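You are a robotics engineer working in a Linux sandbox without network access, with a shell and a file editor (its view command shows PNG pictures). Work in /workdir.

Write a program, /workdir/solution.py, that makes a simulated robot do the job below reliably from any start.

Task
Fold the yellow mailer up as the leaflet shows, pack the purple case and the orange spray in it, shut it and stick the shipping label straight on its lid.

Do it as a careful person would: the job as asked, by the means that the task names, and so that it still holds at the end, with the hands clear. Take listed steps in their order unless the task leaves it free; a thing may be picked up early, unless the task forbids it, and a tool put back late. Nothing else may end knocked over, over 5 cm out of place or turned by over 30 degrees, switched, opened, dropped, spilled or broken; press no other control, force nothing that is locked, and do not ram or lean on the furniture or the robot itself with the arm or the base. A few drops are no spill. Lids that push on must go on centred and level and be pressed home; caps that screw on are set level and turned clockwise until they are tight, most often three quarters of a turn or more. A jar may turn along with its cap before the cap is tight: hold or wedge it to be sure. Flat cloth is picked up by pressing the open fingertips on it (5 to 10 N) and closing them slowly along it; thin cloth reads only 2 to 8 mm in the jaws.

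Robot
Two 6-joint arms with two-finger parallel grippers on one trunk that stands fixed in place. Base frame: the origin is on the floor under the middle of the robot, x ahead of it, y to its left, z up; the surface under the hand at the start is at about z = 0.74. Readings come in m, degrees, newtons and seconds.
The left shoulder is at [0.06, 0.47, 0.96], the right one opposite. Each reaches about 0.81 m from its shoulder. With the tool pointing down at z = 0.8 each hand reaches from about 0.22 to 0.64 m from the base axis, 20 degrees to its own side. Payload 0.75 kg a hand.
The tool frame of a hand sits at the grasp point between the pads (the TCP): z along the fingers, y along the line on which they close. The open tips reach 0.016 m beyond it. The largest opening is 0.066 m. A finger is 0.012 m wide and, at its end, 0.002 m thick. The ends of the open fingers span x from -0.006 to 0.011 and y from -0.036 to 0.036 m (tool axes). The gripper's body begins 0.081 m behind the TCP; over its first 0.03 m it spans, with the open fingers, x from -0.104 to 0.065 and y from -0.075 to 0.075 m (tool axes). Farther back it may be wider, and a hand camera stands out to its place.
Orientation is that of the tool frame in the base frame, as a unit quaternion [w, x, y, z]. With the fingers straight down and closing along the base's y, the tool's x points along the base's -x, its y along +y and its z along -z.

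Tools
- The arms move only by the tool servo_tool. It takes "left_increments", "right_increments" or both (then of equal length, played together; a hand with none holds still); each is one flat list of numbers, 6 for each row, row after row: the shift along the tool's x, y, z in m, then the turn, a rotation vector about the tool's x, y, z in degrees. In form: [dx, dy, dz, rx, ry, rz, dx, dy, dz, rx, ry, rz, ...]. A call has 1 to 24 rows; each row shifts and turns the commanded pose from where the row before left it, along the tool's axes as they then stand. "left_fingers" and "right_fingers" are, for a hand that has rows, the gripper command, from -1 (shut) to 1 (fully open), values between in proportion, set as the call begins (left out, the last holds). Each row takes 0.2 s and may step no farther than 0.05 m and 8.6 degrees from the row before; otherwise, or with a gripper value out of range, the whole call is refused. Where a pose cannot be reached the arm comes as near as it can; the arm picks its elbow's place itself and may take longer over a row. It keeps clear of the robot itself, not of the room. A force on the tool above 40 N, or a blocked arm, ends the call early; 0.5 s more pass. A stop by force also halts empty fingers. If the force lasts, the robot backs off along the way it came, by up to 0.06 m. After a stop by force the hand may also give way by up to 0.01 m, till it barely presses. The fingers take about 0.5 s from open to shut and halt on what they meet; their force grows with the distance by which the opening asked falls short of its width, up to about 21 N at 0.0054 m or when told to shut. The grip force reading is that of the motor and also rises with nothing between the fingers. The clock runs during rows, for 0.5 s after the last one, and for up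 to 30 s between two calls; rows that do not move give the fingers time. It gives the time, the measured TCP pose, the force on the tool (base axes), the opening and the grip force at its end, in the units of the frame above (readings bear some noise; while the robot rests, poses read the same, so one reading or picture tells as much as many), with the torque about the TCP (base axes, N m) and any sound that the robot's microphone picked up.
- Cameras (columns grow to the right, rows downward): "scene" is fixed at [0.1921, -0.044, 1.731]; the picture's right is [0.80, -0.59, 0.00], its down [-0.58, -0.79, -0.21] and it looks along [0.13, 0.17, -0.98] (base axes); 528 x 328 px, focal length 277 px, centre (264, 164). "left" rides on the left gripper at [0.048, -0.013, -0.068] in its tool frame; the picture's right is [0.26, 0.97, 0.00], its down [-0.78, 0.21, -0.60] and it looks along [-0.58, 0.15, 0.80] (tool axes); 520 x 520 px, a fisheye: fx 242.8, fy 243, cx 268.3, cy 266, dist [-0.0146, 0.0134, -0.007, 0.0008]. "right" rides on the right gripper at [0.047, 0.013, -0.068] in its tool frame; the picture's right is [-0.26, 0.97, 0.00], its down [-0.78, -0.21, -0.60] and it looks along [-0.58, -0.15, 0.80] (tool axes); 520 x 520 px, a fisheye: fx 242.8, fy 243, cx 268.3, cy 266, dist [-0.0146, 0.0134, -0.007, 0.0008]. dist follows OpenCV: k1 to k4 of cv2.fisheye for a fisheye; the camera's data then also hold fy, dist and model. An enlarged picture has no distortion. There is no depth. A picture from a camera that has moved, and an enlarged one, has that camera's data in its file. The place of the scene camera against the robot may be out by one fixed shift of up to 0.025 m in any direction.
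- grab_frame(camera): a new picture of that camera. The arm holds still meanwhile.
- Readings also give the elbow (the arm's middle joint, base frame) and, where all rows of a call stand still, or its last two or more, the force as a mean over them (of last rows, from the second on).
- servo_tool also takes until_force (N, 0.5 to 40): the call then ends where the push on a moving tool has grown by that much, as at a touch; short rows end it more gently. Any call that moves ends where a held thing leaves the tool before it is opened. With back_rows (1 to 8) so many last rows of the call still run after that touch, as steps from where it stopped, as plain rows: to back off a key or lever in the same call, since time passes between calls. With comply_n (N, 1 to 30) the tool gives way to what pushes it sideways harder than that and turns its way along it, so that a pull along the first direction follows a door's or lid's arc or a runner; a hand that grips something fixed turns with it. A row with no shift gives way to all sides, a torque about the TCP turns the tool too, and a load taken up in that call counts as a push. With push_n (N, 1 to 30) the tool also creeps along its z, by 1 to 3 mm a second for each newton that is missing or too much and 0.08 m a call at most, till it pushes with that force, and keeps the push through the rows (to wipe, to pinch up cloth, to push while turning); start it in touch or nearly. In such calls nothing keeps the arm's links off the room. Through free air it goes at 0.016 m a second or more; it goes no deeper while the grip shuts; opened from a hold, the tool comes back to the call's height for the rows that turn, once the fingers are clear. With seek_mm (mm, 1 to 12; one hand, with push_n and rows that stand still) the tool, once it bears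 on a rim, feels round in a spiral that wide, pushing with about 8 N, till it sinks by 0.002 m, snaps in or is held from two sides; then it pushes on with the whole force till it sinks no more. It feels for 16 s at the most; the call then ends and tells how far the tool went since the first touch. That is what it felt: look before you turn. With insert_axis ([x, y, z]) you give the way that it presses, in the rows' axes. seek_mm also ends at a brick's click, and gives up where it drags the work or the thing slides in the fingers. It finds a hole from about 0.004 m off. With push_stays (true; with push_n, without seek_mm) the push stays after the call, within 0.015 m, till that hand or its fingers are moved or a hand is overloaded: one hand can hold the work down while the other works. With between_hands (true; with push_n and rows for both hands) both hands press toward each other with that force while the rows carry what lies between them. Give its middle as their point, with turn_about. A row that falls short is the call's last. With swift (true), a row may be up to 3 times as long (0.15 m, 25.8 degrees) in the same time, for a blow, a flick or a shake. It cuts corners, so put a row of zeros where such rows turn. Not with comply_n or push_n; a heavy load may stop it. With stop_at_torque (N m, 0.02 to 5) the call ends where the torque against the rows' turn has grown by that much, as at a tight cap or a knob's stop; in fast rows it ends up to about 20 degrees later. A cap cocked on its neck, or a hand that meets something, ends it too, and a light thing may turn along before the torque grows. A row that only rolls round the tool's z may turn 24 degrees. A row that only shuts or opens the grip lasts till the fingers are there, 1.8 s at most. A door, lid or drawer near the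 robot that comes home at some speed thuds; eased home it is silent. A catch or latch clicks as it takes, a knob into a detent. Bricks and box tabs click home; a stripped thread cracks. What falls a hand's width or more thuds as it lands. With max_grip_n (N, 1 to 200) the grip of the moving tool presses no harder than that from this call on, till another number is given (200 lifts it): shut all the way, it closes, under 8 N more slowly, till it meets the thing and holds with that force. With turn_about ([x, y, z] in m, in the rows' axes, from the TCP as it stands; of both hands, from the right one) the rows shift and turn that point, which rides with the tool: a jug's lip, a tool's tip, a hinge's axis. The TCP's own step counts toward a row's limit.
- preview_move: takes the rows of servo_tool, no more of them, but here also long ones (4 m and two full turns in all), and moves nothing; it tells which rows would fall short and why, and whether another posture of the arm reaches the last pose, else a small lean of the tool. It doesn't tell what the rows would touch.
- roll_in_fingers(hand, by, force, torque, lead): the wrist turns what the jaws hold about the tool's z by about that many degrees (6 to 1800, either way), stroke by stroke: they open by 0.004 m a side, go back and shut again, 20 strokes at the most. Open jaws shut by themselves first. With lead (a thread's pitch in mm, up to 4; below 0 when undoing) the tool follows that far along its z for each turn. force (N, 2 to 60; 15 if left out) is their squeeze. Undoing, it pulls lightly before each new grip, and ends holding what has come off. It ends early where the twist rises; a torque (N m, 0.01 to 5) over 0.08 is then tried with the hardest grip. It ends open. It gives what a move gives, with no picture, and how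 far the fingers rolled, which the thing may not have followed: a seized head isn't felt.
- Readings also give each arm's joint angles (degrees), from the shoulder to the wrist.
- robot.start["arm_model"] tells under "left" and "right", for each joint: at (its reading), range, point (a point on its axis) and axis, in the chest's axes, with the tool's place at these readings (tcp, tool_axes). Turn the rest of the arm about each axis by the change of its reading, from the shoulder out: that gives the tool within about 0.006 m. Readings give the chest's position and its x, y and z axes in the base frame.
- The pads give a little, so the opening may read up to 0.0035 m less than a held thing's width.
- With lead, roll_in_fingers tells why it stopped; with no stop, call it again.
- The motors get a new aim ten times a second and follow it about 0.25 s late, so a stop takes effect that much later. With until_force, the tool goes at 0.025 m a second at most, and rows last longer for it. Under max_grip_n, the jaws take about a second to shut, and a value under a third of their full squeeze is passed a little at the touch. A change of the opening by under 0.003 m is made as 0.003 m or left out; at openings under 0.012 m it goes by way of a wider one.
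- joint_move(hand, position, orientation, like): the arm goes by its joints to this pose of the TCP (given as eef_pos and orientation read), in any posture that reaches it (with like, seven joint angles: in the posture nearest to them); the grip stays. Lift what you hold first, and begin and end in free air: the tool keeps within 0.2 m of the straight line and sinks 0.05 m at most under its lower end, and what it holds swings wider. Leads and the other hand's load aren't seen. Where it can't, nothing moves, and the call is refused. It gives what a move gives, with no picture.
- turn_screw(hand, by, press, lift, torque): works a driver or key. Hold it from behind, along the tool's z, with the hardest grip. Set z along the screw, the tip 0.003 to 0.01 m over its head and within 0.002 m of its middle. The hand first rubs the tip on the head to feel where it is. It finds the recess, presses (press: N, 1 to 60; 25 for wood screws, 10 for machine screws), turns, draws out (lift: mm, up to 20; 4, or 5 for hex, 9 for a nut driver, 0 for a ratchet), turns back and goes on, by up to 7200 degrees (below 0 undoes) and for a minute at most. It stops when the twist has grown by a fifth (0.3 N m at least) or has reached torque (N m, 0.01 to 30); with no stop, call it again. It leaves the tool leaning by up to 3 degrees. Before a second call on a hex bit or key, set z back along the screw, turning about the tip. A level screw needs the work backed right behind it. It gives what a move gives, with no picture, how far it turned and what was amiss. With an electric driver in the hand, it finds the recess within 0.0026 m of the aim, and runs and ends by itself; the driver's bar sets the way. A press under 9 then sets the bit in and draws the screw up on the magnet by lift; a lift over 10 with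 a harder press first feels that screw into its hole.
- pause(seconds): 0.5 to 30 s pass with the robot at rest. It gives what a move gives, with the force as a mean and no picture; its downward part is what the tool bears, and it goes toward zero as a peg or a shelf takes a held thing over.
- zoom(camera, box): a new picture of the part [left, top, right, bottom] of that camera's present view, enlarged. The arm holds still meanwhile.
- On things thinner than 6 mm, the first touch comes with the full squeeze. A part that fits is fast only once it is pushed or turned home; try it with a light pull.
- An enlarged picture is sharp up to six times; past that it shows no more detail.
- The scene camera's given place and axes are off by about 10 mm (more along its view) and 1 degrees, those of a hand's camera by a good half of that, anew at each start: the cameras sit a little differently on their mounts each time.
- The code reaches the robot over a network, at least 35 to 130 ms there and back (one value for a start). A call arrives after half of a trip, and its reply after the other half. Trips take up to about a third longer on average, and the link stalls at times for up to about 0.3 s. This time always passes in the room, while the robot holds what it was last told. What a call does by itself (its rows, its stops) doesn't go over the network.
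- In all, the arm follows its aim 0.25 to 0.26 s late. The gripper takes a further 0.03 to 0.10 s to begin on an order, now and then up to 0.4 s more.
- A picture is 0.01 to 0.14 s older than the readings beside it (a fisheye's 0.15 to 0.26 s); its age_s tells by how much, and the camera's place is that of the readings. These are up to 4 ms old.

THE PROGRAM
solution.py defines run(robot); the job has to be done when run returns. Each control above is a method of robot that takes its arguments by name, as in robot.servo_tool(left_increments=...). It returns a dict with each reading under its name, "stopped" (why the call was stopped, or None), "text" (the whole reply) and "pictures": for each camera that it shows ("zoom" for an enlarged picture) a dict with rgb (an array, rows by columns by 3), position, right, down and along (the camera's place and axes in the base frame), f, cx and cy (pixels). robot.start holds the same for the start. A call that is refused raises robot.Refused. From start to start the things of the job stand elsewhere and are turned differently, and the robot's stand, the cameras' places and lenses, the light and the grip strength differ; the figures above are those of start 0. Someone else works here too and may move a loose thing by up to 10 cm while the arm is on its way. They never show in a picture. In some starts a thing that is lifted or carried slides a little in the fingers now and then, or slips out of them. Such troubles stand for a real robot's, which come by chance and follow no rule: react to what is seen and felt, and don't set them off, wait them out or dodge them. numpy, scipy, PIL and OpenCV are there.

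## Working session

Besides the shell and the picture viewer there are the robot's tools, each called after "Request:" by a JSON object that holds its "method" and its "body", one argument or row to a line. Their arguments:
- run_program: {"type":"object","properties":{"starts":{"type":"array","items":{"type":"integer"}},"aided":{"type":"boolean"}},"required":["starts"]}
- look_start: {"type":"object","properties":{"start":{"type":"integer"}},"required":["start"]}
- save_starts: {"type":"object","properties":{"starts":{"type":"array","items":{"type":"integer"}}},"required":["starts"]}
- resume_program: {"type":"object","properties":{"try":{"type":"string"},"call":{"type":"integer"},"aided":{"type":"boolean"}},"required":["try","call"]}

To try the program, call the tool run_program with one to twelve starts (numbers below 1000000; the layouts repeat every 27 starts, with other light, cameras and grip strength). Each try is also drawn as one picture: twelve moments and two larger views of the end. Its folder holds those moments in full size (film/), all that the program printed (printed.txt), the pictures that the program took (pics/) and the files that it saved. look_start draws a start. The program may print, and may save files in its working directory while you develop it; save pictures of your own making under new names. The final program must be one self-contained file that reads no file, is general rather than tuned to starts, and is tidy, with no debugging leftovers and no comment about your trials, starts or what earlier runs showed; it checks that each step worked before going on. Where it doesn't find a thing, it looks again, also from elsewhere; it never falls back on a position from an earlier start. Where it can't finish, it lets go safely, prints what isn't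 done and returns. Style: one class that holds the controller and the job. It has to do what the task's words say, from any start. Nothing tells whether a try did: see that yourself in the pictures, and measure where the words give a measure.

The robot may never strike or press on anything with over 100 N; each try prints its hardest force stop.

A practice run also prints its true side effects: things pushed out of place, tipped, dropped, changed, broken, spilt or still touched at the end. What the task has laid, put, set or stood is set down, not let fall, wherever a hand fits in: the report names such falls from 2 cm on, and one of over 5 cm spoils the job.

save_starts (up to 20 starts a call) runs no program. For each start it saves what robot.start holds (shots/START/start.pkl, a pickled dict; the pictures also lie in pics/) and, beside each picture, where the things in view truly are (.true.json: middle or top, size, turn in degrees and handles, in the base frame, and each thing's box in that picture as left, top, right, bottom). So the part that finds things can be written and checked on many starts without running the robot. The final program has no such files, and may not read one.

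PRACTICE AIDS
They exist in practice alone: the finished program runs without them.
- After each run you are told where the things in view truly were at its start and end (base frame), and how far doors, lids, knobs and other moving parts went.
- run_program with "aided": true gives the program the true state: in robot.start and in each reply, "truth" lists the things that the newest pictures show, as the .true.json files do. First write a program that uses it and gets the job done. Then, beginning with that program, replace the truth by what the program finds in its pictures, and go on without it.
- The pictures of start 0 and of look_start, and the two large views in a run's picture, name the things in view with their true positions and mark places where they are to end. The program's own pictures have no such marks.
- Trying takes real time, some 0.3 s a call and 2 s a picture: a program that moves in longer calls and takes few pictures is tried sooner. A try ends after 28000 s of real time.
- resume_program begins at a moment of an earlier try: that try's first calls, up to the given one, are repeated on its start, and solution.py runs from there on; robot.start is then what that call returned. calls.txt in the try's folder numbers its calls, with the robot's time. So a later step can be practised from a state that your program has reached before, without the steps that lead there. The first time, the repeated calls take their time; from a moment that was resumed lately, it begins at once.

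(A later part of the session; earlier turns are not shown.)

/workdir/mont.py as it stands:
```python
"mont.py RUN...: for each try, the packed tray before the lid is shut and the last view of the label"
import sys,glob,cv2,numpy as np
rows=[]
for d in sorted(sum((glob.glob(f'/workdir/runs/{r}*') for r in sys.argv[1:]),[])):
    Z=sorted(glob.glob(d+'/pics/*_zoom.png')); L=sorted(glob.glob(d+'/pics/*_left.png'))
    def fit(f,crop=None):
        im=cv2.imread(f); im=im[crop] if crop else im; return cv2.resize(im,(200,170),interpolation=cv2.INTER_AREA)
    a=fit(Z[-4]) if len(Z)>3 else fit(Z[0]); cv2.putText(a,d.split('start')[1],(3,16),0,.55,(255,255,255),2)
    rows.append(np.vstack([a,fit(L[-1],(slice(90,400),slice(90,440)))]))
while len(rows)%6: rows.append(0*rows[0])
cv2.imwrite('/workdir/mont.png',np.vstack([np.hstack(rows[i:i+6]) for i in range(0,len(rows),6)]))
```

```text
truly, at the end (base frame, m): yellow mailer inside top [0.396, 0.107, 0.751], turned -86.0 degrees; shipping label middle [0.393, 0.085, 0.812], turned -86.0 degrees; yellow mailer right wall top middle [0.397, 0.022, 0.813], turned to 83.7 degrees (shut 90.0, open 0.0); yellow mailer left wall top middle [0.386, 0.192, 0.813], turned to 88.5 degrees (shut 90.0, open 0.0); yellow mailer right lid wing middle [0.397, 0.032, 0.787], turned to 95.7 degrees (shut 90.0, open 0.0); yellow mailer right outer wall middle [0.397, 0.018, 0.781], turned to 89.6 degrees (shut 90.0, open 0.0); yellow mailer right inner wall middle [0.397, 0.025, 0.782], turned to 95.6 degrees (shut 90.0, open 0.0); yellow mailer left outer wall middle [0.386, 0.195, 0.781], turned to 89.6 degrees (shut 90.0, open 0.0); yellow mailer left lid wing middle [0.388, 0.181, 0.787], turned to 95.8 degrees (shut 90.0, open 0.0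); yellow mailer left inner wall middle [0.386, 0.188, 0.782], turned to 90.9 degrees (shut 90.0, open 0.0); yellow mailer lid middle [0.392, 0.107, 0.81], turned to 91.5 degrees (shut 90.0, open 0.0); yellow mailer front wall middle [0.332, 0.103, 0.781], turned to 89.4 degrees (shut 90.0, open 0.0); yellow mailer tuck flap middle [0.336, 0.103, 0.78], turned to 88.1 degrees (shut 90.0, open 0.0); label feeder middle [0.454, -0.136, 0.785], turned -90.0 degrees; packing board middle [0.393, 0.176, 0.744], turned -90.0 degrees; yellow mailer back wall middle [0.45, 0.11, 0.781], turned to 90.8 degrees (shut 90.0, open 0.0)
truly, parts that move: yellow mailer right inner wall turns from 90 (shut) to 0 (open) degrees: -0 at the start, -0 to 109.6 on the way, 95.6 at the end; yellow mailer right wall top turns from 90 (shut) to 0 (open) degrees: -0 at the start, -0 to 99.6 on the way, 83.7 at the end; yellow mailer right back ear turns from 90 (shut) to 0 (open) degrees: 0 at the start, -27.2 to 144.9 on the way, 89.5 at the end; yellow mailer right outer wall turns from 90 (shut) to 0 (open) degrees: 0 at the start, -0.1 to 90.5 on the way, 89.6 at the end; yellow mailer right lid wing turns from 90 (shut) to 0 (open) degrees: 0 at the start, -1.5 to 161.8 on the way, 95.7 at the end; yellow mailer right front ear turns from 90 (shut) to 0 (open) degrees: -0 at the start, -72.1 to 141.6 on the way, 89.5 at the end; yellow mailer back wall turns from 90 (shut) to 0 (open) degrees: -0 at the start, -0 to 147.5 on the way, 90.8 at the end; yellow mailer lid turns from 90 (shut) to 0 (open) degrees: 0 at the start, -55 to 91.5 on the way, 91.5 at the end
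The mailer is folded, packed, shut and labelled.

start 5436: the program ran to its end; ended at 1013 s after 528 calls; force stops 0; side effects: none; picture: runs/117_start5436/film.png
truly, at the start (base frame, m): yellow mailer middle [0.3, 0.076, 0.749], turned -90.0 degrees; purple case middle [0.351, 0.37, 0.759], turned 83.0 degrees; yellow mailer inside top [0.304, 0.076, 0.751], turned -90.0 degrees; orange spray middle [0.539, 0.348, 0.765], turned -96.0 degrees; shipping label middle [0.41, -0.236, 0.823], turned -90.0 degrees; yellow mailer right back ear middle [0.389, -0.035, 0.749], turned to 0.0 degrees (shut 90.0, open 0.0); yellow mailer right outer wall middle [0.3, -0.044, 0.749], turned to 0.0 degrees (shut 90.0, open 0.0); yellow mailer right wall top middle [0.3, -0.079, 0.749], turned to -0.0 degrees (shut 90.0, open 0.0); yellow mailer back wall middle [0.391, 0.076, 0.749], turned to -0.0 degrees (shut 90.0, open 0.0); packing board middle [0.392, 0.076, 0.744], turned -90.0 degrees; yellow mailer right inner wall middle [0.3, -0.113, 0.749], turned to -0.0 degrees (shut 90.0, open 0.0); yellow mailer right lid wing middle [0.48, -0.024, 0.749], turned to 0.0 degrees (shut 90.0, open 0.0); yellow mailer right front ear middle [0.211, -0.035, 0.749], turned to -0.0 degrees (shut 90.0, open 0.0); yellow mailer lid middle [0.479, 0.076, 0.749], turned to 0.0 degrees (shut 90.0, open 0.0); yellow mailer front wall middle [0.21, 0.076, 0.749], turned to 0.0 degrees (shut 90.0, open 0.0); yellow mailer left inner wall middle [0.3, 0.265, 0.749], turned to -0.0 degrees (shut 90.0, open 0.0)
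truly, at the end (base frame, m): yellow mailer inside top [0.403, 0.088, 0.751], turned -90.0 degrees; shipping label middle [0.4, 0.069, 0.812], turned -89.0 degrees; yellow mailer right wall top middle [0.399, 0.003, 0.813], turned to 81.4 degrees (shut 90.0, open 0.0); yellow mailer left wall top middle [0.398, 0.174, 0.813], turned to 88.4 degrees (shut 90.0, open 0.0); yellow mailer right lid wing middle [0.4, 0.014, 0.787], turned to 95.8 degrees (shut 90.0, open 0.0); yellow mailer right outer wall middle [0.399, 0.0, 0.781], turned to 89.6 degrees (shut 90.0, open 0.0); yellow mailer right inner wall middle [0.399, 0.007, 0.783], turned to 97.8 degrees (shut 90.0, open 0.0); yellow mailer left outer wall middle [0.398, 0.177, 0.781], turned to 89.6 degrees (shut 90.0, open 0.0); yellow mailer left lid wing middle [0.399, 0.163, 0.787], turned to 94.7 degrees (shut 90.0, open 0.0); yellow mailer left inner wall middle [0.398, 0.17, 0.782], turned to 91.0 degrees (shut 90.0, open 0.0); yellow mailer lid middle [0.399, 0.088, 0.81], turned to 91.5 degrees (shut 90.0, open 0.0); yellow mailer front wall middle [0.339, 0.088, 0.781], turned to 89.4 degrees (shut 90.0, open 0.0); yellow mailer tuck flap middle [0.342, 0.088, 0.78], turned to 88.1 degrees (shut 90.0, open 0.0); packing board middle [0.393, 0.076, 0.744], turned -90.0 degrees; yellow mailer back wall middle [0.457, 0.089, 0.781], turned to 90.8 degrees (shut 90.0, open 0.0); label feeder middle [0.454, -0.236, 0.785], turned -90.0 degrees
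truly, parts that move: yellow mailer right back ear turns from 90 (shut) to 0 (open) degrees: 0 at the start, -24.3 to 146.7 on the way, 89.5 at the end; yellow mailer right outer wall turns from 90 (shut) to 0 (open) degrees: 0 at the start, -0.1 to 90.5 on the way, 89.6 at the end; yellow mailer right wall top turns from 90 (shut) to 0 (open) degrees: -0 at the start, -0 to 99.7 on the way, 81.4 at the end; yellow mailer back wall turns from 90 (shut) to 0 (open) degrees: -0 at the start, -0 to 146.5 on the way, 90.8 at the end; yellow mailer right inner wall turns from 90 (shut) to 0 (open) degrees: -0 at the start, -0 to 109.5 on the way, 97.8 at the end; yellow mailer right lid wing turns from 90 (shut) to 0 (open) degrees: 0 at the start, -1.5 to 161.6 on the way, 95.8 at the end; yellow mailer right front ear turns from 90 (shut) to 0 (open) degrees: -0 at the start, -59 to 139.9 on the way, 89.5 at the end; yellow mailer lid turns from 90 (shut) to 0 (open) degrees: 0 at the start, -53.9 to 91.5 on the way, 91.5 at the end
The mailer is folded, packed, shut and labelled.

start 5437: the program ran to its end; ended at 995 s after 533 calls; force stops 0; side effects: none; picture: runs/117_start5437/film.png
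truly, at the start (base frame, m): yellow mailer middle [0.35, 0.126, 0.749], turned -90.0 degrees; purple case middle [0.416, 0.429, 0.759], turned 64.0 degrees; yellow mailer inside top [0.354, 0.126, 0.751], turned -90.0 degrees; orange spray middle [0.572, 0.485, 0.765], turned 80.0 degrees; shipping label middle [0.46, -0.186, 0.823], turned -90.0 degrees; yellow mailer right outer wall middle [0.35, 0.006, 0.749], turned to 0.0 degrees (shut 90.0, open 0.0); yellow mailer right wall top middle [0.35, -0.029, 0.749], turned to -0.0 degrees (shut 90.0, open 0.0); yellow mailer right inner wall middle [0.35, -0.063, 0.749], turned to -0.0 degrees (shut 90.0, open 0.0); yellow mailer right back ear middle [0.439, 0.015, 0.749], turned to 0.0 degrees (shut 90.0, open 0.0); yellow mailer right front ear middle [0.261, 0.015, 0.749], turned to -0.0 degrees (shut 90.0, open 0.0); yellow mailer back wall middle [0.441, 0.126, 0.749], turned to -0.0 degrees (shut 90.0, open 0.0); yellow mailer front wall middle [0.26, 0.126, 0.749], turned to 0.0 degrees (shut 90.0, open 0.0); packing board middle [0.442, 0.126, 0.744], turned -90.0 degrees; yellow mailer right lid wing middle [0.53, 0.026, 0.749], turned to 0.0 degrees (shut 90.0, open 0.0); label feeder middle [0.503, -0.186, 0.785], turned -90.0 degrees; yellow mailer lid middle [0.529, 0.126, 0.749], turned to 0.0 degrees (shut 90.0, open 0.0)
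truly, at the end (base frame, m): yellow mailer inside top [0.397, 0.092, 0.751], turned -90.0 degrees; shipping label middle [0.395, 0.071, 0.812], turned -89.0 degrees; yellow mailer right wall top middle [0.394, 0.007, 0.813], turned to 85.5 degrees (shut 90.0, open 0.0); yellow mailer left wall top middle [0.393, 0.178, 0.813], turned to 88.6 degrees (shut 90.0, open 0.0); yellow mailer right lid wing middle [0.394, 0.018, 0.787], turned to 95.8 degrees (shut 90.0, open 0.0); yellow mailer right outer wall middle [0.394, 0.004, 0.781], turned to 89.6 degrees (shut 90.0, open 0.0); yellow mailer right inner wall middle [0.394, 0.011, 0.782], turned to 93.9 degrees (shut 90.0, open 0.0); yellow mailer left outer wall middle [0.393, 0.181, 0.781], turned to 89.6 degrees (shut 90.0, open 0.0); yellow mailer left lid wing middle [0.394, 0.167, 0.787], turned to 95.6 degrees (shut 90.0, open 0.0); yellow mailer left inner wall middle [0.393, 0.174, 0.782], turned to 90.7 degrees (shut 90.0, open 0.0); yellow mailer left front ear middle [0.36, 0.177, 0.78], turned to 89.5 degrees (shut 90.0, open 0.0); yellow mailer lid middle [0.394, 0.092, 0.81], turned to 91.5 degrees (shut 90.0, open 0.0); yellow mailer front wall middle [0.334, 0.092, 0.781], turned to 89.4 degrees (shut 90.0, open 0.0); yellow mailer tuck flap middle [0.337, 0.092, 0.78], turned to 88.1 degrees (shut 90.0, open 0.0); yellow mailer back wall middle [0.452, 0.093, 0.781], turned to 90.8 degrees (shut 90.0, open 0.0); packing board middle [0.443, 0.126, 0.744], turned -90.0 degrees
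truly, parts that move: yellow mailer right outer wall turns from 90 (shut) to 0 (open) degrees: 0 at the start, -0.1 to 90.4 on the way, 89.6 at the end; yellow mailer right wall top turns from 90 (shut) to 0 (open) degrees: -0 at the start, -0 to 99.8 on the way, 85.5 at the end; yellow mailer right inner wall turns from 90 (shut) to 0 (open) degrees: -0 at the start, -0 to 109.6 on the way, 93.9 at the end; yellow mailer right back ear turns from 90 (shut) to 0 (open) degrees: 0 at the start, -25.7 to 141.1 on the way, 89.5 at the end; yellow mailer right front ear turns from 90 (shut) to 0 (open) degrees: -0 at the start, -64.3 to 142.6 on the way, 89.5 at the end; yellow mailer back wall turns from 90 (shut) to 0 (open) degrees: -0 at the start, -0 to 147 on the way, 90.8 at the end; yellow mailer front wall turns from 90 (shut) to 0 (open) degrees: 0 at the start, 0 to 158.3 on the way, 89.4 at the end; yellow mailer right lid wing turns from 90 (shut) to 0 (open) degrees: 0 at the start, -1.5 to 162 on the way, 95.8 at the end
The mailer is folded, packed, shut and labelled.

start 5438: the program ran to its end; ended at 993 s after 540 calls; force stops 0; side effects: none; picture: runs/117_start5438/film.png
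truly, at the start (base frame, m): yellow mailer middle [0.3, 0.126, 0.749], turned -90.0 degrees; purple case middle [0.316, 0.395, 0.759], turned -76.0 degrees; yellow mailer inside top [0.304, 0.126, 0.751], turned -90.0 degrees; orange spray middle [0.539, 0.398, 0.765], turned -96.0 degrees; shipping label middle [0.41, -0.186, 0.823], turned -90.0 degrees; yellow mailer right outer wall middle [0.3, 0.006, 0.749], turned to 0.0 degrees (shut 90.0, open 0.0); yellow mailer right wall top middle [0.3, -0.029, 0.749], turned to -0.0 degrees (shut 90.0, open 0.0); yellow mailer right inner wall middle [0.3, -0.063, 0.749], turned to -0.0 degrees (shut 90.0, open 0.0); yellow mailer right front ear middle [0.211, 0.015, 0.749], turned to -0.0 degrees (shut 90.0, open 0.0); yellow mailer right back ear middle [0.389, 0.015, 0.749], turned to 0.0 degrees (shut 90.0, open 0.0); yellow mailer front wall middle [0.21, 0.126, 0.749], turned to 0.0 degrees (shut 90.0, open 0.0); yellow mailer back wall middle [0.391, 0.126, 0.749], turned to -0.0 degrees (shut 90.0, open 0.0); packing board middle [0.392, 0.126, 0.744], turned -90.0 degrees; yellow mailer right lid wing middle [0.48, 0.026, 0.749], turned to 0.0 degrees (shut 90.0, open 0.0); label feeder middle [0.453, -0.186, 0.785], turned -90.0 degrees; yellow mailer left inner wall middle [0.3, 0.315, 0.749], turned to -0.0 degrees (shut 90.0, open 0.0)
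truly, at the end (base frame, m): yellow mailer inside top [0.401, 0.091, 0.751], turned -87.0 degrees; shipping label middle [0.4, 0.068, 0.812], turned -86.0 degrees; yellow mailer right wall top middle [0.401, 0.005, 0.813], turned to 80.2 degrees (shut 90.0, open 0.0); yellow mailer left wall top middle [0.392, 0.175, 0.812], turned to 90.8 degrees (shut 90.0, open 0.0); yellow mailer right lid wing middle [0.402, 0.016, 0.787], turned to 95.3 degrees (shut 90.0, open 0.0); yellow mailer right outer wall middle [0.402, 0.002, 0.781], turned to 89.6 degrees (shut 90.0, open 0.0); yellow mailer right inner wall middle [0.401, 0.009, 0.783], turned to 99.1 degrees (shut 90.0, open 0.0); yellow mailer left outer wall middle [0.392, 0.179, 0.781], turned to 89.6 degrees (shut 90.0, open 0.0); yellow mailer left lid wing middle [0.394, 0.165, 0.787], turned to 95.6 degrees (shut 90.0, open 0.0); yellow mailer left inner wall middle [0.392, 0.172, 0.781], turned to 88.5 degrees (shut 90.0, open 0.0); yellow mailer lid middle [0.397, 0.09, 0.81], turned to 91.5 degrees (shut 90.0, open 0.0); yellow mailer front wall middle [0.337, 0.087, 0.781], turned to 89.4 degrees (shut 90.0, open 0.0); yellow mailer tuck flap middle [0.341, 0.087, 0.78], turned to 88.1 degrees (shut 90.0, open 0.0); label feeder middle [0.454, -0.186, 0.785], turned -90.0 degrees; yellow mailer back wall middle [0.455, 0.094, 0.781], turned to 90.8 degrees (shut 90.0, open 0.0); packing board middle [0.393, 0.126, 0.744], turned -90.0 degrees
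truly, parts that move: yellow mailer right outer wall turns from 90 (shut) to 0 (open) degrees: 0 at the start, -0.1 to 90.5 on the way, 89.6 at the end; yellow mailer right wall top turns from 90 (shut) to 0 (open) degrees: -0 at the start, -0 to 99.7 on the way, 80.2 at the end; yellow mailer right inner wall turns from 90 (shut) to 0 (open) degrees: -0 at the start, -0 to 109.2 on the way, 99.1 at the end; yellow mailer right front ear turns from 90 (shut) to 0 (open) degrees: -0 at the start, -63.3 to 141.7 on the way, 89.5 at the end; yellow mailer right back ear turns from 90 (shut) to 0 (open) degrees: 0 at the start, -24.6 to 143.7 on the way, 89.5 at the end; yellow mailer front wall turns from 90 (shut) to 0 (open) degrees: 0 at the start, 0 to 158 on the way, 89.4 at the end; yellow mailer back wall turns from 90 (shut) to 0 (open) degrees: -0 at the start, -0 to 146.6 on the way, 90.8 at the end; yellow mailer right lid wing turns from 90 (shut) to 0 (open) degrees: 0 at the start, -1.6 to 161.8 on the way, 95.3 at the end
The mailer is folded, packed, shut and labelled.

start 5439: the program ran to its end; ended at 1052 s after 551 calls; force stops 0; side effects: none; picture: runs/117_start5439/film.png
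truly, at the start (base frame, m): yellow mailer middle [0.3, 0.076, 0.749], turned -90.0 degrees; purple case middle [0.326, 0.393, 0.759], turned 115.0 degrees; yellow mailer inside top [0.304, 0.076, 0.751], turned -90.0 degrees; orange spray middle [0.539, 0.349, 0.765], turned -96.0 degrees; shipping label middle [0.41, -0.236, 0.823], turned -90.0 degrees; yellow mailer right outer wall middle [0.3, -0.044, 0.749], turned to 0.0 degrees (shut 90.0, open 0.0); yellow mailer right wall top middle [0.3, -0.079, 0.749], turned to -0.0 degrees (shut 90.0, open 0.0); yellow mailer right front ear middle [0.211, -0.035, 0.749], turned to -0.0 degrees (shut 90.0, open 0.0); yellow mailer right back ear middle [0.389, -0.035, 0.749], turned to 0.0 degrees (shut 90.0, open 0.0); yellow mailer right inner wall middle [0.3, -0.113, 0.749], turned to -0.0 degrees (shut 90.0, open 0.0); yellow mailer front wall middle [0.21, 0.076, 0.749], turned to 0.0 degrees (shut 90.0, open 0.0); yellow mailer back wall middle [0.391, 0.076, 0.749], turned to -0.0 degrees (shut 90.0, open 0.0); packing board middle [0.392, 0.076, 0.744], turned -90.0 degrees; yellow mailer right lid wing middle [0.48, -0.024, 0.749], turned to 0.0 degrees (shut 90.0, open 0.0); yellow mailer left outer wall middle [0.3, 0.196, 0.749], turned to 0.0 degrees (shut 90.0, open 0.0); yellow mailer lid middle [0.479, 0.076, 0.749], turned to 0.0 degrees (shut 90.0, open 0.0)
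truly, at the end (base frame, m): yellow mailer inside top [0.398, 0.084, 0.751], turned -89.0 degrees; shipping label middle [0.395, 0.063, 0.812], turned -89.0 degrees; yellow mailer right wall top middle [0.395, -0.002, 0.812], turned to 90.8 degrees (shut 90.0, open 0.0); yellow mailer left wall top middle [0.393, 0.169, 0.813], turned to 89.1 degrees (shut 90.0, open 0.0); yellow mailer right lid wing middle [0.396, 0.007, 0.787], turned to 91.4 degrees (shut 90.0, open 0.0); yellow mailer right outer wall middle [0.395, -0.005, 0.781], turned to 89.6 degrees (shut 90.0, open 0.0); yellow mailer right inner wall middle [0.395, 0.002, 0.781], turned to 88.5 degrees (shut 90.0, open 0.0); yellow mailer left outer wall middle [0.393, 0.172, 0.781], turned to 89.6 degrees (shut 90.0, open 0.0); yellow mailer left lid wing middle [0.394, 0.159, 0.787], turned to 94.9 degrees (shut 90.0, open 0.0); yellow mailer left inner wall middle [0.393, 0.165, 0.782], turned to 90.3 degrees (shut 90.0, open 0.0); yellow mailer lid middle [0.394, 0.084, 0.81], turned to 91.5 degrees (shut 90.0, open 0.0); yellow mailer front wall middle [0.334, 0.083, 0.781], turned to 89.4 degrees (shut 90.0, open 0.0); yellow mailer tuck flap middle [0.338, 0.083, 0.78], turned to 88.1 degrees (shut 90.0, open 0.0); yellow mailer back wall middle [0.452, 0.084, 0.781], turned to 90.8 degrees (shut 90.0, open 0.0); packing board middle [0.394, 0.076, 0.744], turned -90.0 degrees; label feeder middle [0.454, -0.237, 0.785], turned -89.0 degrees
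truly, parts that move: yellow mailer right outer wall turns from 90 (shut) to 0 (open) degrees: 0 at the start, -0.1 to 90.5 on the way, 89.6 at the end; yellow mailer right wall top turns from 90 (shut) to 0 (open) degrees: -0 at the start, -0 to 99.7 on the way, 90.8 at the end; yellow mailer right front ear turns from 90 (shut) to 0 (open) degrees: -0 at the start, -69.6 to 145 on the way, 89.5 at the end; yellow mailer right back ear turns from 90 (shut) to 0 (open) degrees: 0 at the start, -26.5 to 144.1 on the way, 89.5 at the end; yellow mailer right inner wall turns from 90 (shut) to 0 (open) degrees: -0 at the start, -0.1 to 105.2 on the way, 88.5 at the end; yellow mailer front wall turns from 90 (shut) to 0 (open) degrees: 0 at the start, 0 to 159.9 on the way, 89.4 at the end; yellow mailer back wall turns from 90 (shut) to 0 (open) degrees: -0 at the start, -0 to 147.2 on the way, 90.8 at the end; yellow mailer right lid wing turns from 90 (shut) to 0 (open) degrees: 0 at the start, -4.4 to 159.9 on the way, 91.4 at the end
The mailer is folded, packed, shut and labelled.

start 5440: the program ran to its end; ended at 1041 s after 562 calls; force stops 0; side effects: none; picture: runs/117_start5440/film.png
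truly, at the start (base frame, m): yellow mailer middle [0.25, 0.076, 0.749], turned -90.0 degrees; purple case middle [0.445, 0.456, 0.759], turned -8.0 degrees; yellow mailer inside top [0.254, 0.076, 0.751], turned -90.0 degrees; orange spray middle [0.489, 0.348, 0.765], turned -96.0 degrees; shipping label middle [0.36, -0.236, 0.823], turned -90.0 degrees; yellow mailer right back ear middle [0.339, -0.035, 0.749], turned to 0.0 degrees (shut 90.0, open 0.0); yellow mailer back wall middle [0.341, 0.076, 0.749], turned to -0.0 degrees (shut 90.0, open 0.0); yellow mailer right lid wing middle [0.43, -0.024, 0.749], turned to 0.0 degrees (shut 90.0, open 0.0); packing board middle [0.342, 0.076, 0.744], turned -90.0 degrees; yellow mailer lid middle [0.429, 0.076, 0.749], turned to 0.0 degrees (shut 90.0, open 0.0); yellow mailer right outer wall middle [0.25, -0.044, 0.749], turned to -0.0 degrees (shut 90.0, open 0.0); yellow mailer right wall top middle [0.25, -0.079, 0.749], turned to 0.0 degrees (shut 90.0, open 0.0); yellow mailer right inner wall middle [0.25, -0.113, 0.749], turned to 0.0 degrees (shut 90.0, open 0.0); yellow mailer tuck flap middle [0.515, 0.076, 0.749], turned to 0.0 degrees (shut 90.0, open 0.0); yellow mailer left back ear middle [0.339, 0.187, 0.749], turned to 0.0 degrees (shut 90.0, open 0.0); yellow mailer left lid wing middle [0.43, 0.176, 0.749], turned to 0.0 degrees (shut 90.0, open 0.0)
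truly, at the end (base frame, m): yellow mailer inside top [0.403, 0.086, 0.751], turned -91.0 degrees; shipping label middle [0.399, 0.067, 0.812], turned -91.0 degrees; yellow mailer right wall top middle [0.397, 0.001, 0.813], turned to 82.5 degrees (shut 90.0, open 0.0); yellow mailer left wall top middle [0.401, 0.172, 0.813], turned to 88.1 degrees (shut 90.0, open 0.0); yellow mailer right lid wing middle [0.398, 0.012, 0.787], turned to 95.2 degrees (shut 90.0, open 0.0); yellow mailer right outer wall middle [0.397, -0.002, 0.781], turned to 89.6 degrees (shut 90.0, open 0.0); yellow mailer right inner wall middle [0.397, 0.005, 0.782], turned to 96.8 degrees (shut 90.0, open 0.0); yellow mailer left outer wall middle [0.401, 0.175, 0.781], turned to 89.6 degrees (shut 90.0, open 0.0); yellow mailer left lid wing middle [0.402, 0.162, 0.787], turned to 93.0 degrees (shut 90.0, open 0.0); yellow mailer left inner wall middle [0.401, 0.168, 0.782], turned to 91.2 degrees (shut 90.0, open 0.0); yellow mailer lid middle [0.4, 0.086, 0.81], turned to 91.5 degrees (shut 90.0, open 0.0); yellow mailer front wall middle [0.34, 0.088, 0.781], turned to 89.4 degrees (shut 90.0, open 0.0); yellow mailer tuck flap middle [0.343, 0.088, 0.78], turned to 88.1 degrees (shut 90.0, open 0.0); packing board middle [0.344, 0.076, 0.744], turned -90.0 degrees; label feeder middle [0.405, -0.236, 0.785], turned -90.0 degrees; yellow mailer back wall middle [0.458, 0.085, 0.781], turned to 90.8 degrees (shut 90.0, open 0.0)
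truly, parts that move: yellow mailer right back ear turns from 90 (shut) to 0 (open) degrees: 0 at the start, -25.4 to 145.1 on the way, 89.5 at the end; yellow mailer back wall turns from 90 (shut) to 0 (open) degrees: -0 at the start, -0 to 146.9 on the way, 90.8 at the end; yellow mailer right lid wing turns from 90 (shut) to 0 (open) degrees: 0 at the start, -3.6 to 161.9 on the way, 95.2 at the end; yellow mailer lid turns from 90 (shut) to 0 (open) degrees: 0 at the start, -55.2 to 91.5 on the way, 91.5 at the end; yellow mailer right outer wall turns from 90 (shut) to 0 (open) degrees: -0 at the start, -0.1 to 90.5 on the way, 89.6 at the end; yellow mailer right wall top turns from 90 (shut) to 0 (open) degrees: 0 at the start, 0 to 99.6 on the way, 82.5 at the end; yellow mailer right inner wall turns from 90 (shut) to 0 (open) degrees: 0 at the start, 0 to 111.3 on the way, 96.8 at the end; yellow mailer tuck flap turns from 90 (shut) to 0 (open) degrees: 0 at the start, -4.2 to 123.6 on the way, 88.1 at the end
The mailer is folded, packed, shut and labelled.

start 5441: the program ran to its end; ended at 1026 s after 535 calls; force stops 0; side effects: none; picture: runs/117_start5441/film.png
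truly, at the start (base frame, m): yellow mailer middle [0.3, 0.076, 0.749], turned -90.0 degrees; purple case middle [0.374, 0.408, 0.759], turned 171.0 degrees; yellow mailer inside top [0.304, 0.076, 0.751], turned -90.0 degrees; orange spray middle [0.539, 0.348, 0.765], turned -96.0 degrees; shipping label middle [0.41, -0.236, 0.823], turned -90.0 degrees; yellow mailer right back ear middle [0.389, -0.035, 0.749], turned to 0.0 degrees (shut 90.0, open 0.0); yellow mailer right outer wall middle [0.3, -0.044, 0.749], turned to 0.0 degrees (shut 90.0, open 0.0); yellow mailer right wall top middle [0.3, -0.079, 0.749], turned to -0.0 degrees (shut 90.0, open 0.0); yellow mailer right inner wall middle [0.3, -0.113, 0.749], turned to -0.0 degrees (shut 90.0, open 0.0); yellow mailer back wall middle [0.391, 0.076, 0.749], turned to -0.0 degrees (shut 90.0, open 0.0); yellow mailer right lid wing middle [0.48, -0.024, 0.749], turned to 0.0 degrees (shut 90.0, open 0.0); yellow mailer right front ear middle [0.211, -0.035, 0.749], turned to -0.0 degrees (shut 90.0, open 0.0); packing board middle [0.392, 0.076, 0.744], turned -90.0 degrees; yellow mailer lid middle [0.479, 0.076, 0.749], turned to 0.0 degrees (shut 90.0, open 0.0); label feeder middle [0.453, -0.236, 0.785], turned -90.0 degrees; yellow mailer front wall middle [0.21, 0.076, 0.749], turned to 0.0 degrees (shut 90.0, open 0.0)
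truly, at the end (base frame, m): yellow mailer inside top [0.396, 0.083, 0.751], turned -90.0 degrees; shipping label middle [0.393, 0.061, 0.812], turned -89.0 degrees; yellow mailer right wall top middle [0.392, -0.003, 0.813], turned to 82.4 degrees (shut 90.0, open 0.0); yellow mailer left wall top middle [0.391, 0.168, 0.813], turned to 82.1 degrees (shut 90.0, open 0.0); yellow mailer right lid wing middle [0.393, 0.007, 0.787], turned to 94.2 degrees (shut 90.0, open 0.0); yellow mailer right outer wall middle [0.392, -0.006, 0.781], turned to 89.6 degrees (shut 90.0, open 0.0); yellow mailer right inner wall middle [0.392, 0.001, 0.782], turned to 96.9 degrees (shut 90.0, open 0.0); yellow mailer left outer wall middle [0.391, 0.171, 0.781], turned to 89.6 degrees (shut 90.0, open 0.0); yellow mailer left inner wall middle [0.391, 0.164, 0.782], turned to 97.2 degrees (shut 90.0, open 0.0); yellow mailer left lid wing middle [0.392, 0.157, 0.787], turned to 95.6 degrees (shut 90.0, open 0.0); yellow mailer lid middle [0.392, 0.083, 0.81], turned to 91.5 degrees (shut 90.0, open 0.0); yellow mailer front wall middle [0.332, 0.082, 0.781], turned to 89.4 degrees (shut 90.0, open 0.0); yellow mailer tuck flap middle [0.336, 0.082, 0.78], turned to 88.1 degrees (shut 90.0, open 0.0); yellow mailer back wall middle [0.45, 0.083, 0.781], turned to 90.8 degrees (shut 90.0, open 0.0); packing board middle [0.394, 0.076, 0.744], turned -90.0 degrees; label feeder middle [0.454, -0.237, 0.785], turned -90.0 degrees
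truly, parts that move: yellow mailer right back ear turns from 90 (shut) to 0 (open) degrees: 0 at the start, -22.6 to 146.7 on the way, 89.5 at the end; yellow mailer right outer wall turns from 90 (shut) to 0 (open) degrees: 0 at the start, -0.1 to 90.5 on the way, 89.6 at the end; yellow mailer right wall top turns from 90 (shut) to 0 (open) degrees: -0 at the start, -0 to 99.7 on the way, 82.4 at the end; yellow mailer right inner wall turns from 90 (shut) to 0 (open) degrees: -0 at the start, -0.1 to 109.5 on the way, 96.9 at the end; yellow mailer back wall turns from 90 (shut) to 0 (open) degrees: -0 at the start, -0 to 145.9 on the way, 90.8 at the end; yellow mailer right lid wing turns from 90 (shut) to 0 (open) degrees: 0 at the start, -2.2 to 158.6 on the way, 94.2 at the end; yellow mailer right front ear turns from 90 (shut) to 0 (open) degrees: -0 at the start, -68.9 to 140.2 on the way, 89.5 at the end; yellow mailer lid turns from 90 (shut) to 0 (open) degrees: 0 at the start, -54.3 to 91.5 on the way, 91.5 at the end
The mailer is folded, packed, shut and labelled.
```

```bash
cd /workdir && python3 mont.py 117 && ls runs/117_start5430 runs/117_start5430/film && cat runs/117_start543*/printed.txt runs/117_start544*/printed.txt
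```

```text
runs/117_start5430:
calls.txt
film
film.png
pics
printed.txt
solution.py

runs/117_start5430/film:
00_0s.png
01_36s.png
02_76s.png
03_113s.png
04_165s.png
05_229s.png
06_366s.png
07_510s.png
08_664s.png
09_782s.png
10_917s.png
11_1037s.png
The mailer is folded, packed, shut and labelled.
The mailer is folded, packed, shut and labelled.
The mailer is folded, packed, shut and labelled.
The mailer is folded, packed, shut and labelled.
The mailer is folded, packed, shut and labelled.
The mailer is folded, packed, shut and labelled.
The mailer is folded, packed, shut and labelled.
The mailer is folded, packed, shut and labelled.
The mailer is folded, packed, shut and labelled.
The mailer is folded, packed, shut and labelled.
The mailer is folded, packed, shut and labelled.
The mailer is folded, packed, shut and labelled.
```

View /workdir/mont.png

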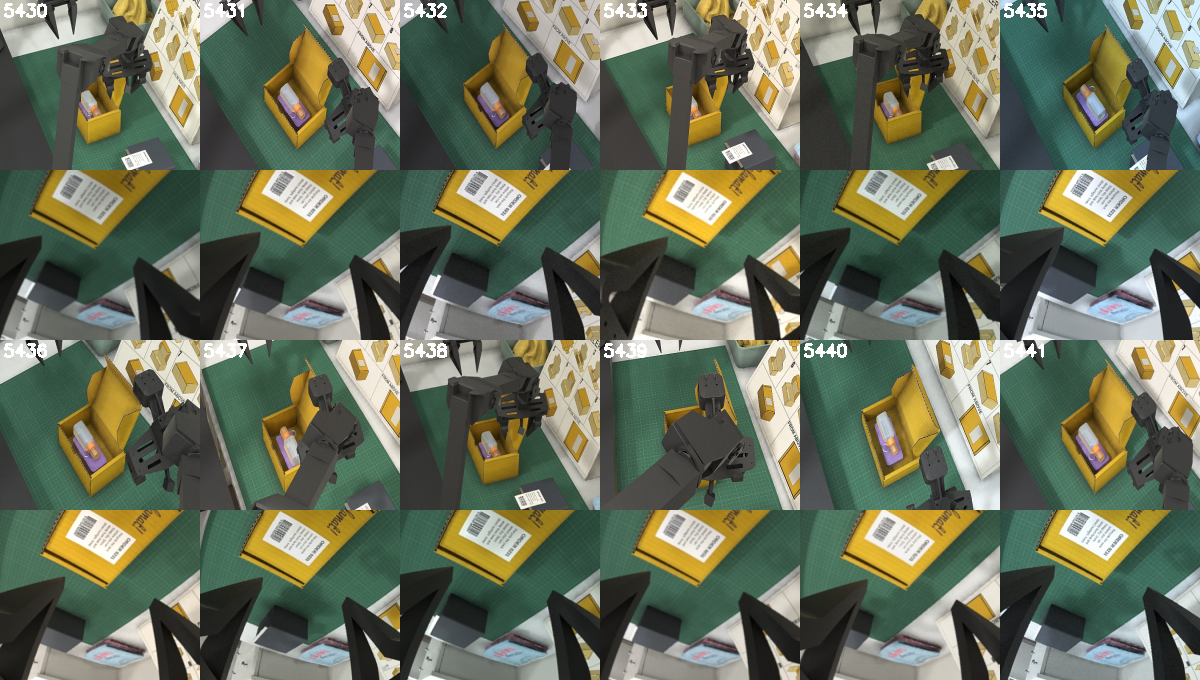

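View /workdir/runs/117_start5438/film.png

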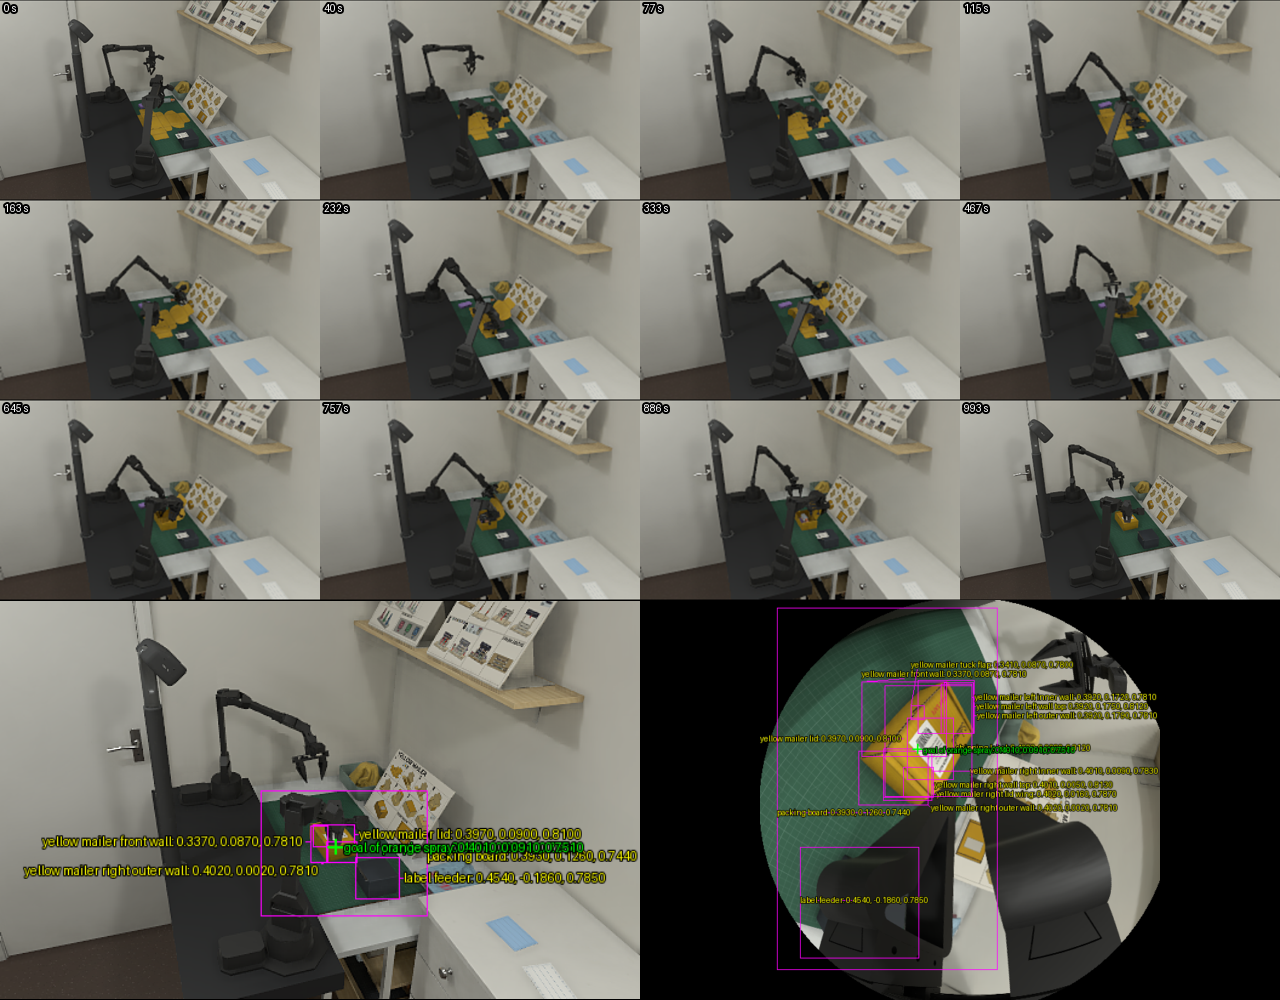

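```bash
cd /workdir && cat mont.py && ls runs/117_start5439/pics | grep png | tail -30 && cat src/3_see.py
```

```text
"mont.py RUN...: for each try, the packed tray before the lid is shut and the last view of the label"
import sys,glob,cv2,numpy as np
rows=[]
for d in sorted(sum((glob.glob(f'/workdir/runs/{r}*') for r in sys.argv[1:]),[])):
    Z=sorted(glob.glob(d+'/pics/*_zoom.png')); L=sorted(glob.glob(d+'/pics/*_left.png'))
    def fit(f,crop=None):
        im=cv2.imread(f); im=im[crop] if crop else im; return cv2.resize(im,(200,170),interpolation=cv2.INTER_AREA)
    a=fit(Z[-4]) if len(Z)>3 else fit(Z[0]); cv2.putText(a,d.split('start')[1],(3,16),0,.55,(255,255,255),2)
    rows.append(np.vstack([a,fit(L[-1],(slice(90,400),slice(90,440)))]))
while len(rows)%6: rows.append(0*rows[0])
cv2.imwrite('/workdir/mont.png',np.vstack([np.hstack(rows[i:i+6]) for i in range(0,len(rows),6)]))
460_left.png
462_zoom.png
463_left.png
464_right.png
479_zoom.png
480_left.png
481_right.png
494_zoom.png
495_left.png
496_right.png
509_zoom.png
510_left.png
511_right.png
525_zoom.png
526_left.png
527_right.png
539_zoom.png
540_left.png
541_right.png
562_zoom.png
563_left.png
564_right.png
566_zoom.png
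567_left.png
568_right.png
571_right.png
580_left.png
604_zoom.png
605_left.png
606_right.png
    # ------------------------------------------------------------------ the mailer's model

    @property
    def place(self):
        return self.belief[PLACE]

    def fold(self, crease):
        return self.belief[FOLD[crease]]

    def at(self, point, axes, pad=0.0, edge=3.5):
        """The pose that brings a spot of the fingertips to a point of the mailer's frame.

        The spot lies `pad` along the jaws' line and `edge` across it.
        """
        x, y, yaw = self.place
        axes = rz(yaw) @ axes
        return [x, y, MAT] + rz(yaw) @ np.asarray(point, float) - axes @ [edge, pad, 0], axes

    def in_mailer(self, point):
        x, y, yaw = self.place
        return (np.asarray(point) - [x, y, MAT]) @ rz(yaw)

    @staticmethod
    def panel_frames(belief):
        """Rotation and shift that carry each panel from the flat blank to where it is."""
        frames = {"floor": (rz(belief[2]), np.array([*belief[:2], MAT + 1.5]))}
        for name in CREASES:
            parent, pivot, axis, _ = PANELS[name]
            (axes, shift), bend = frames[parent], turn(np.multiply(axis, belief[FOLD[name]]))
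            frames[name] = (axes @ bend, shift + axes @ (pivot - bend @ pivot))
        return frames

    def on(self, panel, x, y, folds):
        """A point of the flat blank in the mailer's frame, were these creases so folded."""
        belief = self.belief.copy()
        belief[[FOLD[name] for name in folds]] = list(folds.values())
        axes, shift = self.panel_frames(belief)[panel]
        return self.in_mailer(axes @ [x, y, 0] + shift)

    def edge_points(self, belief):
        """The edge points of all panels and their directions, in the base frame."""
        axes, shifts = (np.array(part)[OWNERS] for part in zip(*self.panel_frames(belief).values()))
        return np.einsum("nij,nj->ni", axes, POINTS) + shifts, np.einsum("nij,nj->ni", axes, TANGENTS)

    # ------------------------------------------------------------------ pictures

    def make_view(self, camera, picture):
        """A picture with its colour masks and the points where yellow card meets the green mat."""
        u, _, v = np.linalg.svd(np.c_[picture["right"], picture["down"], picture["along"]])
        view = dict(picture, camera=camera, told=(1000 * np.array(picture["position"]), u @ v))
        if camera != SCENE:
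            view["joints"] = self.joints(camera)
        rgb = cv2.GaussianBlur(picture["rgb"].astype(np.float32), (0, 0), .8)
        hue, saturation, value = view["hsv"] = cv2.split(cv2.cvtColor(rgb, cv2.COLOR_RGB2HSV))
        view["yellow"] = (hue > 30) & (hue < 62) & (saturation > .45) & (value > 40)
        view["green"] = (hue > 95) & (hue < 185) & (saturation > .2) & (value > 22) & (value < 190)
        warmth = rgb[..., 0] - rgb[..., 2]
        slope = np.dstack([cv2.Sobel(warmth, cv2.CV_32F, 1 - k, k) / 8 for k in (0, 1)])
        steep = np.linalg.norm(slope, axis=2)
        rows, columns = np.nonzero(steep > 6)
        spots, peak = np.c_[columns, rows].astype(float), steep[rows, columns]
        inward = slope[rows, columns] / peak[:, None]
        before, after = self.sample(steep, spots - inward, 1), self.sample(steep, spots + inward, 1)
        keep = ((peak >= before) & (peak > after) & self.sample(view["yellow"], spots + 3 * inward)
                & self.sample(view["green"], spots - 3.5 * inward))
        offset = (before - after)[keep] / (before - 2 * peak + after)[keep] / 2
        view["spots"], view["inward"] = spots[keep] + inward[keep] * offset[:, None], inward[keep]
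        return view

    @staticmethod
    def sample(image, pixels, order=0):
        return map_coordinates(image, [pixels[..., 1], pixels[..., 0]], order=order)

    def photograph(self, camera, points=None):
        """A new view; the scene camera enlarges the part around the points, or around the mailer."""
        if camera != SCENE:
            return self.make_view(camera, self.call("grab_frame", camera=NAME[camera])["pictures"][NAME[camera]])
        points = self.edge_points(self.belief)[0] if points is None else points
        pixels = self.project(self.overview, self.camera_pose(self.overview), points)
        size = self.overview["rgb"].shape[1::-1]
        low = np.clip(pixels.min(0) - 14, 0, np.subtract(size, 50))
        high = np.clip(pixels.max(0) + 14, low + 50, size)
        box = [int(edge) for edge in (*low, *high)]
        return self.make_view(SCENE, self.call("zoom", camera="scene", box=box)["pictures"]["zoom"])

    def camera_pose(self, view, belief=None):
        """Where the camera of a view truly was."""
        errors = (self.belief if belief is None else belief)[RIG[view["camera"]]]
        position, axes = view["told"]
        if view["camera"] == SCENE:
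            return position + errors[:3], turn(errors[3:]) @ axes
        tcp, told = self.forward(view["camera"], view["joints"])
        tip, tool = self.true_pose(view["camera"], view["joints"], errors)
        mount = told.T @ (position - tcp) - [0, 0, TIP] + errors[6:9]
        return tip + tool @ mount, tool @ turn(errors[9:12]) @ told.T @ axes

    @staticmethod
    def project(view, pose, points):
        x, y, z = np.moveaxis((points - pose[0]) @ pose[1], -1, 0)
        if "dist" in view:
            radius = np.hypot(x, y) + 1e-9
            angle = np.arctan2(radius, z)
            scale = angle * np.polyval([*view["dist"][::-1], 1], np.minimum(angle, 1.5) ** 2) / radius
        else:
            scale = 1 / np.maximum(z, 1)
        return np.stack([view["cx"] + view["f"] * scale * x, view["cy"] + view.get("fy", view["f"]) * scale * y], -1)

    def plan_view(self, view, centre, height, reach, slope=(0, 0)):
        """A millimetre grid around a centre, rows along x and columns along y, and its pixels."""
        x, y = np.mgrid[-reach:reach + 1, -reach:reach + 1]
        grid = np.dstack([centre[0] + x, centre[1] + y, height + slope[0] * x + slope[1] * y])
        return grid, self.project(view, self.camera_pose(view), grid)

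    # ------------------------------------------------------------------ following the mailer

    def silhouette(self, view, pose, points, tangents):
        """Which edge points bound the mailer in a view, their pixels and the inward direction."""
        pixels = self.project(view, pose, points)
        height, width = view["yellow"].shape
        mask = np.zeros((2 * height, 2 * width), np.uint8)
        corners = np.clip(16 * pixels, -3e4, 3e4).round().astype(np.int32)
        for strip in STRIPS:
            cv2.fillPoly(mask, [corners[strip]], 1, shift=3)
        normal = (self.project(view, pose, points + tangents) - pixels) @ [[0, 1], [-1, 0]]
        normal /= np.linalg.norm(normal, axis=1, keepdims=True) + 1e-9
        ahead, behind = (self.sample(mask, 2 * pixels + k * normal).astype(int) for k in (2.2, -2.2))
        framed = ((pixels > 3) & (pixels < (width - 4, height - 4))).all(1)
        chosen = np.nonzero(framed & (ahead != behind))[0]
        return chosen, pixels[chosen], (normal * (ahead - behind)[:, None])[chosen]

    def twists(self, view, belief, frames):
        """How each estimated value moves each panel against the camera: shift and turn a unit."""
        twists = np.zeros((len(PANELS), 6, len(belief)))
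        degree = np.radians(1)
        twists[:, 0, 0] = twists[:, 1, 1] = 1
        twists[:, :, 2] = degree * np.array([belief[1], -belief[0], 0, 0, 0, 1])
        for number, name in enumerate(PANELS):
            while name != "floor":
                parent, pivot, axis, _ = PANELS[name]
                axes, shift = frames[parent]
                spin = degree * axes @ axis
                twists[number, :, FOLD[name]] = np.r_[np.cross(axes @ pivot + shift, spin), spin]
                name = parent
        position, axes = self.camera_pose(view, belief)
        for index in RIG[view["camera"]]:
            moved, turned = self.camera_pose(view, belief + .01 * (np.arange(len(belief)) == index))
            spin = 100 * degree * turn_of(turned @ axes.T)
            twists[:, :, index] = -np.r_[100 * (moved - position) + np.cross(position, spin), spin]
        return twists

    def evidence(self, view, belief, tolerance):
        """Normal equations that draw the model's outline onto the outline in one view."""
        pose = self.camera_pose(view, belief)
        points, tangents = self.edge_points(belief)
        chosen, pixels, inward = self.silhouette(view, pose, points, tangents)
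        if min(len(chosen), len(view["spots"])) < 30:
            return 0, 0
        gap, match = cKDTree(np.c_[pixels, 25 * inward]).query(np.c_[view["spots"], 25 * view["inward"]])
        points, pixels, inward, owners = points[chosen[match]], pixels[match], inward[match], OWNERS[chosen[match]]
        miss = ((view["spots"] - pixels) * inward).sum(1)
        scale = view["f"] / np.linalg.norm(points - pose[0], axis=1)
        allowed = np.maximum(tolerance * scale, 1)
        paired = gap < 3 * allowed + 3 * scale + 8
        weight = paired / (1 + (miss / allowed) ** 2) ** 2 / (4 * allowed ** 2 + scale ** 2)
        pull = np.stack([((self.project(view, pose, points + unit) - pixels) * inward).sum(1) for unit in np.eye(3)], 1)
        twists = self.twists(view, belief, self.panel_frames(belief))
        slopes = np.einsum("ni,nij->nj", np.c_[pull, np.cross(points, pull)], twists[owners])
        # Each picture has a small error of its own: the camera's shift and turn, and an edge bias.
        own = np.c_[.4 * pull, np.radians(.03 if view["camera"] == SCENE else .1) * np.cross(points - pose[0], pull),
                    np.full(len(pull), .5)]
        table = np.c_[slopes, miss]
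        shared = table.T @ (own * weight[:, None])
        normal = (table.T @ (table * weight[:, None])
                  - shared @ np.linalg.solve(own.T @ (own * weight[:, None]) + np.eye(7), shared.T))
        return normal[:-1, :-1], normal[:-1, -1]

    def agreement(self, belief):
        """Share of the outline, where nothing hides it, with card inside and mat outside."""
        points, tangents = self.edge_points(belief)
        right = seen = 0
        for view in self.views:
            pose = self.camera_pose(view, belief)
            chosen, pixels, inward = self.silhouette(view, pose, points, tangents)
            reach = inward * (2 + 2 * view["f"] / np.linalg.norm(points[chosen] - pose[0], axis=1))[:, None]
            (card_in, card_out), (mat_in, mat_out) = (
                [self.sample(view[colour], pixels + k * reach) for k in (1, -1)] for colour in ("yellow", "green"))
            right += (card_in & mat_out).sum()
            seen += (card_in & mat_out | mat_in | card_out).sum()
        return right / (seen + 30)

    def refine(self, start, guess, doubt, tolerances=COARSE + FINE):
        """Fit a doubtful guess to the views from a starting point; gives the estimate, its doubt and its worth."""
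        belief, prior = start, np.linalg.inv(doubt)
        for tolerance in tolerances:
            normal, pull = prior, prior @ (guess - belief)
            for view in self.views:
                more, further = self.evidence(view, belief, tolerance)
                normal, pull = normal + more, pull + further
            belief = belief + np.linalg.solve(normal, pull)
        return belief, np.linalg.inv(normal), self.agreement(belief)

    def search(self, reach):
        """The estimate moved to the place at which the mailer covers the most yellow."""
        points = self.edge_points(self.belief)[0]
        middles = np.array([points[OWNERS == number].mean(0) for number in range(len(PANELS))])
        probes = self.in_mailer(np.r_[points[::23], (points + middles[OWNERS])[::41] / 2])
        steps = np.arange(-reach, reach + 1, 10)
        shifts = np.array([(x, y, 0) for x in steps for y in steps]) + [*self.place[:2], MAT]
        maps = [cv2.GaussianBlur(view["yellow"] - 1.0 * view["green"], (0, 0), 2) for view in self.views]
        best, found = -np.inf, self.belief.copy()
        for yaw in self.place[2] + np.arange(-32, 33, 8):
            spread = shifts[:, None] + probes @ rz(yaw).T
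            score = sum(self.sample(image, self.project(view, self.camera_pose(view), spread)).sum(1)
                        for view, image in zip(self.views, maps))
            if score.max() > best:
                best, found[PLACE] = score.max(), (*shifts[score.argmax(), :2], yaw)
        return found

    def update(self, loose, still=False):
        """Take the views into the estimate; gives whether they bear it out.

        `loose` names the creases that were worked on and may be far from where they are believed, each
        with other angles worth trying, such as the one it had before.
        """
        def better(fit, start, guess, margin):
            other = self.refine(start, guess, doubt)
            return other if other[2] > fit[2] + margin else fit

        spread = np.zeros(len(SPREAD))
        if not still:
            spread[PLACE], spread[list(FOLD.values())] = (15, 15, 4), 1
            spread[[FOLD[name] for name in loose]] = 12
        doubt = self.doubt + np.diag(spread ** 2)
        fit = self.refine(self.belief, self.belief, doubt)
        if fit[2] < .8:
            doubt[PLACE, PLACE] += np.square([0, 0, 0] if still else [80, 80, 20])
            fit = better(fit, self.search(140), self.belief, .01)
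        for name, others in loose.items():
            nearby = [self.fold(name) + change for change in (-30, 30) if fit[2] < .8]
            for angle in [angle for angle in others if abs(angle - self.fold(name)) > 25] + nearby:
                start = fit[0].copy()
                start[FOLD[name]] = angle
                fit = better(fit, start, start, .035)
        as_expected = not still and np.linalg.norm(fit[0][:2] - self.place[:2]) < 12
        borne_out = fit[2] > (.52 if as_expected else .6)
        if borne_out:
            self.belief, self.doubt, _ = fit
        return borne_out

    def look(self, expected=None, others=()):
        """Find the mailer anew, given the angles at which the creases last worked on should stand."""
        expected = expected or {}
        loose = {name: (self.fold(name), *others) for name in expected}
        self.belief[[FOLD[name] for name in expected]] = list(expected.values())
        for _ in range(2):
            self.views = [self.photograph(camera) for camera in (SCENE, *HANDS)]
            if self.update(loose):
                return
        raise RuntimeError("the mailer does not look as it should")
```

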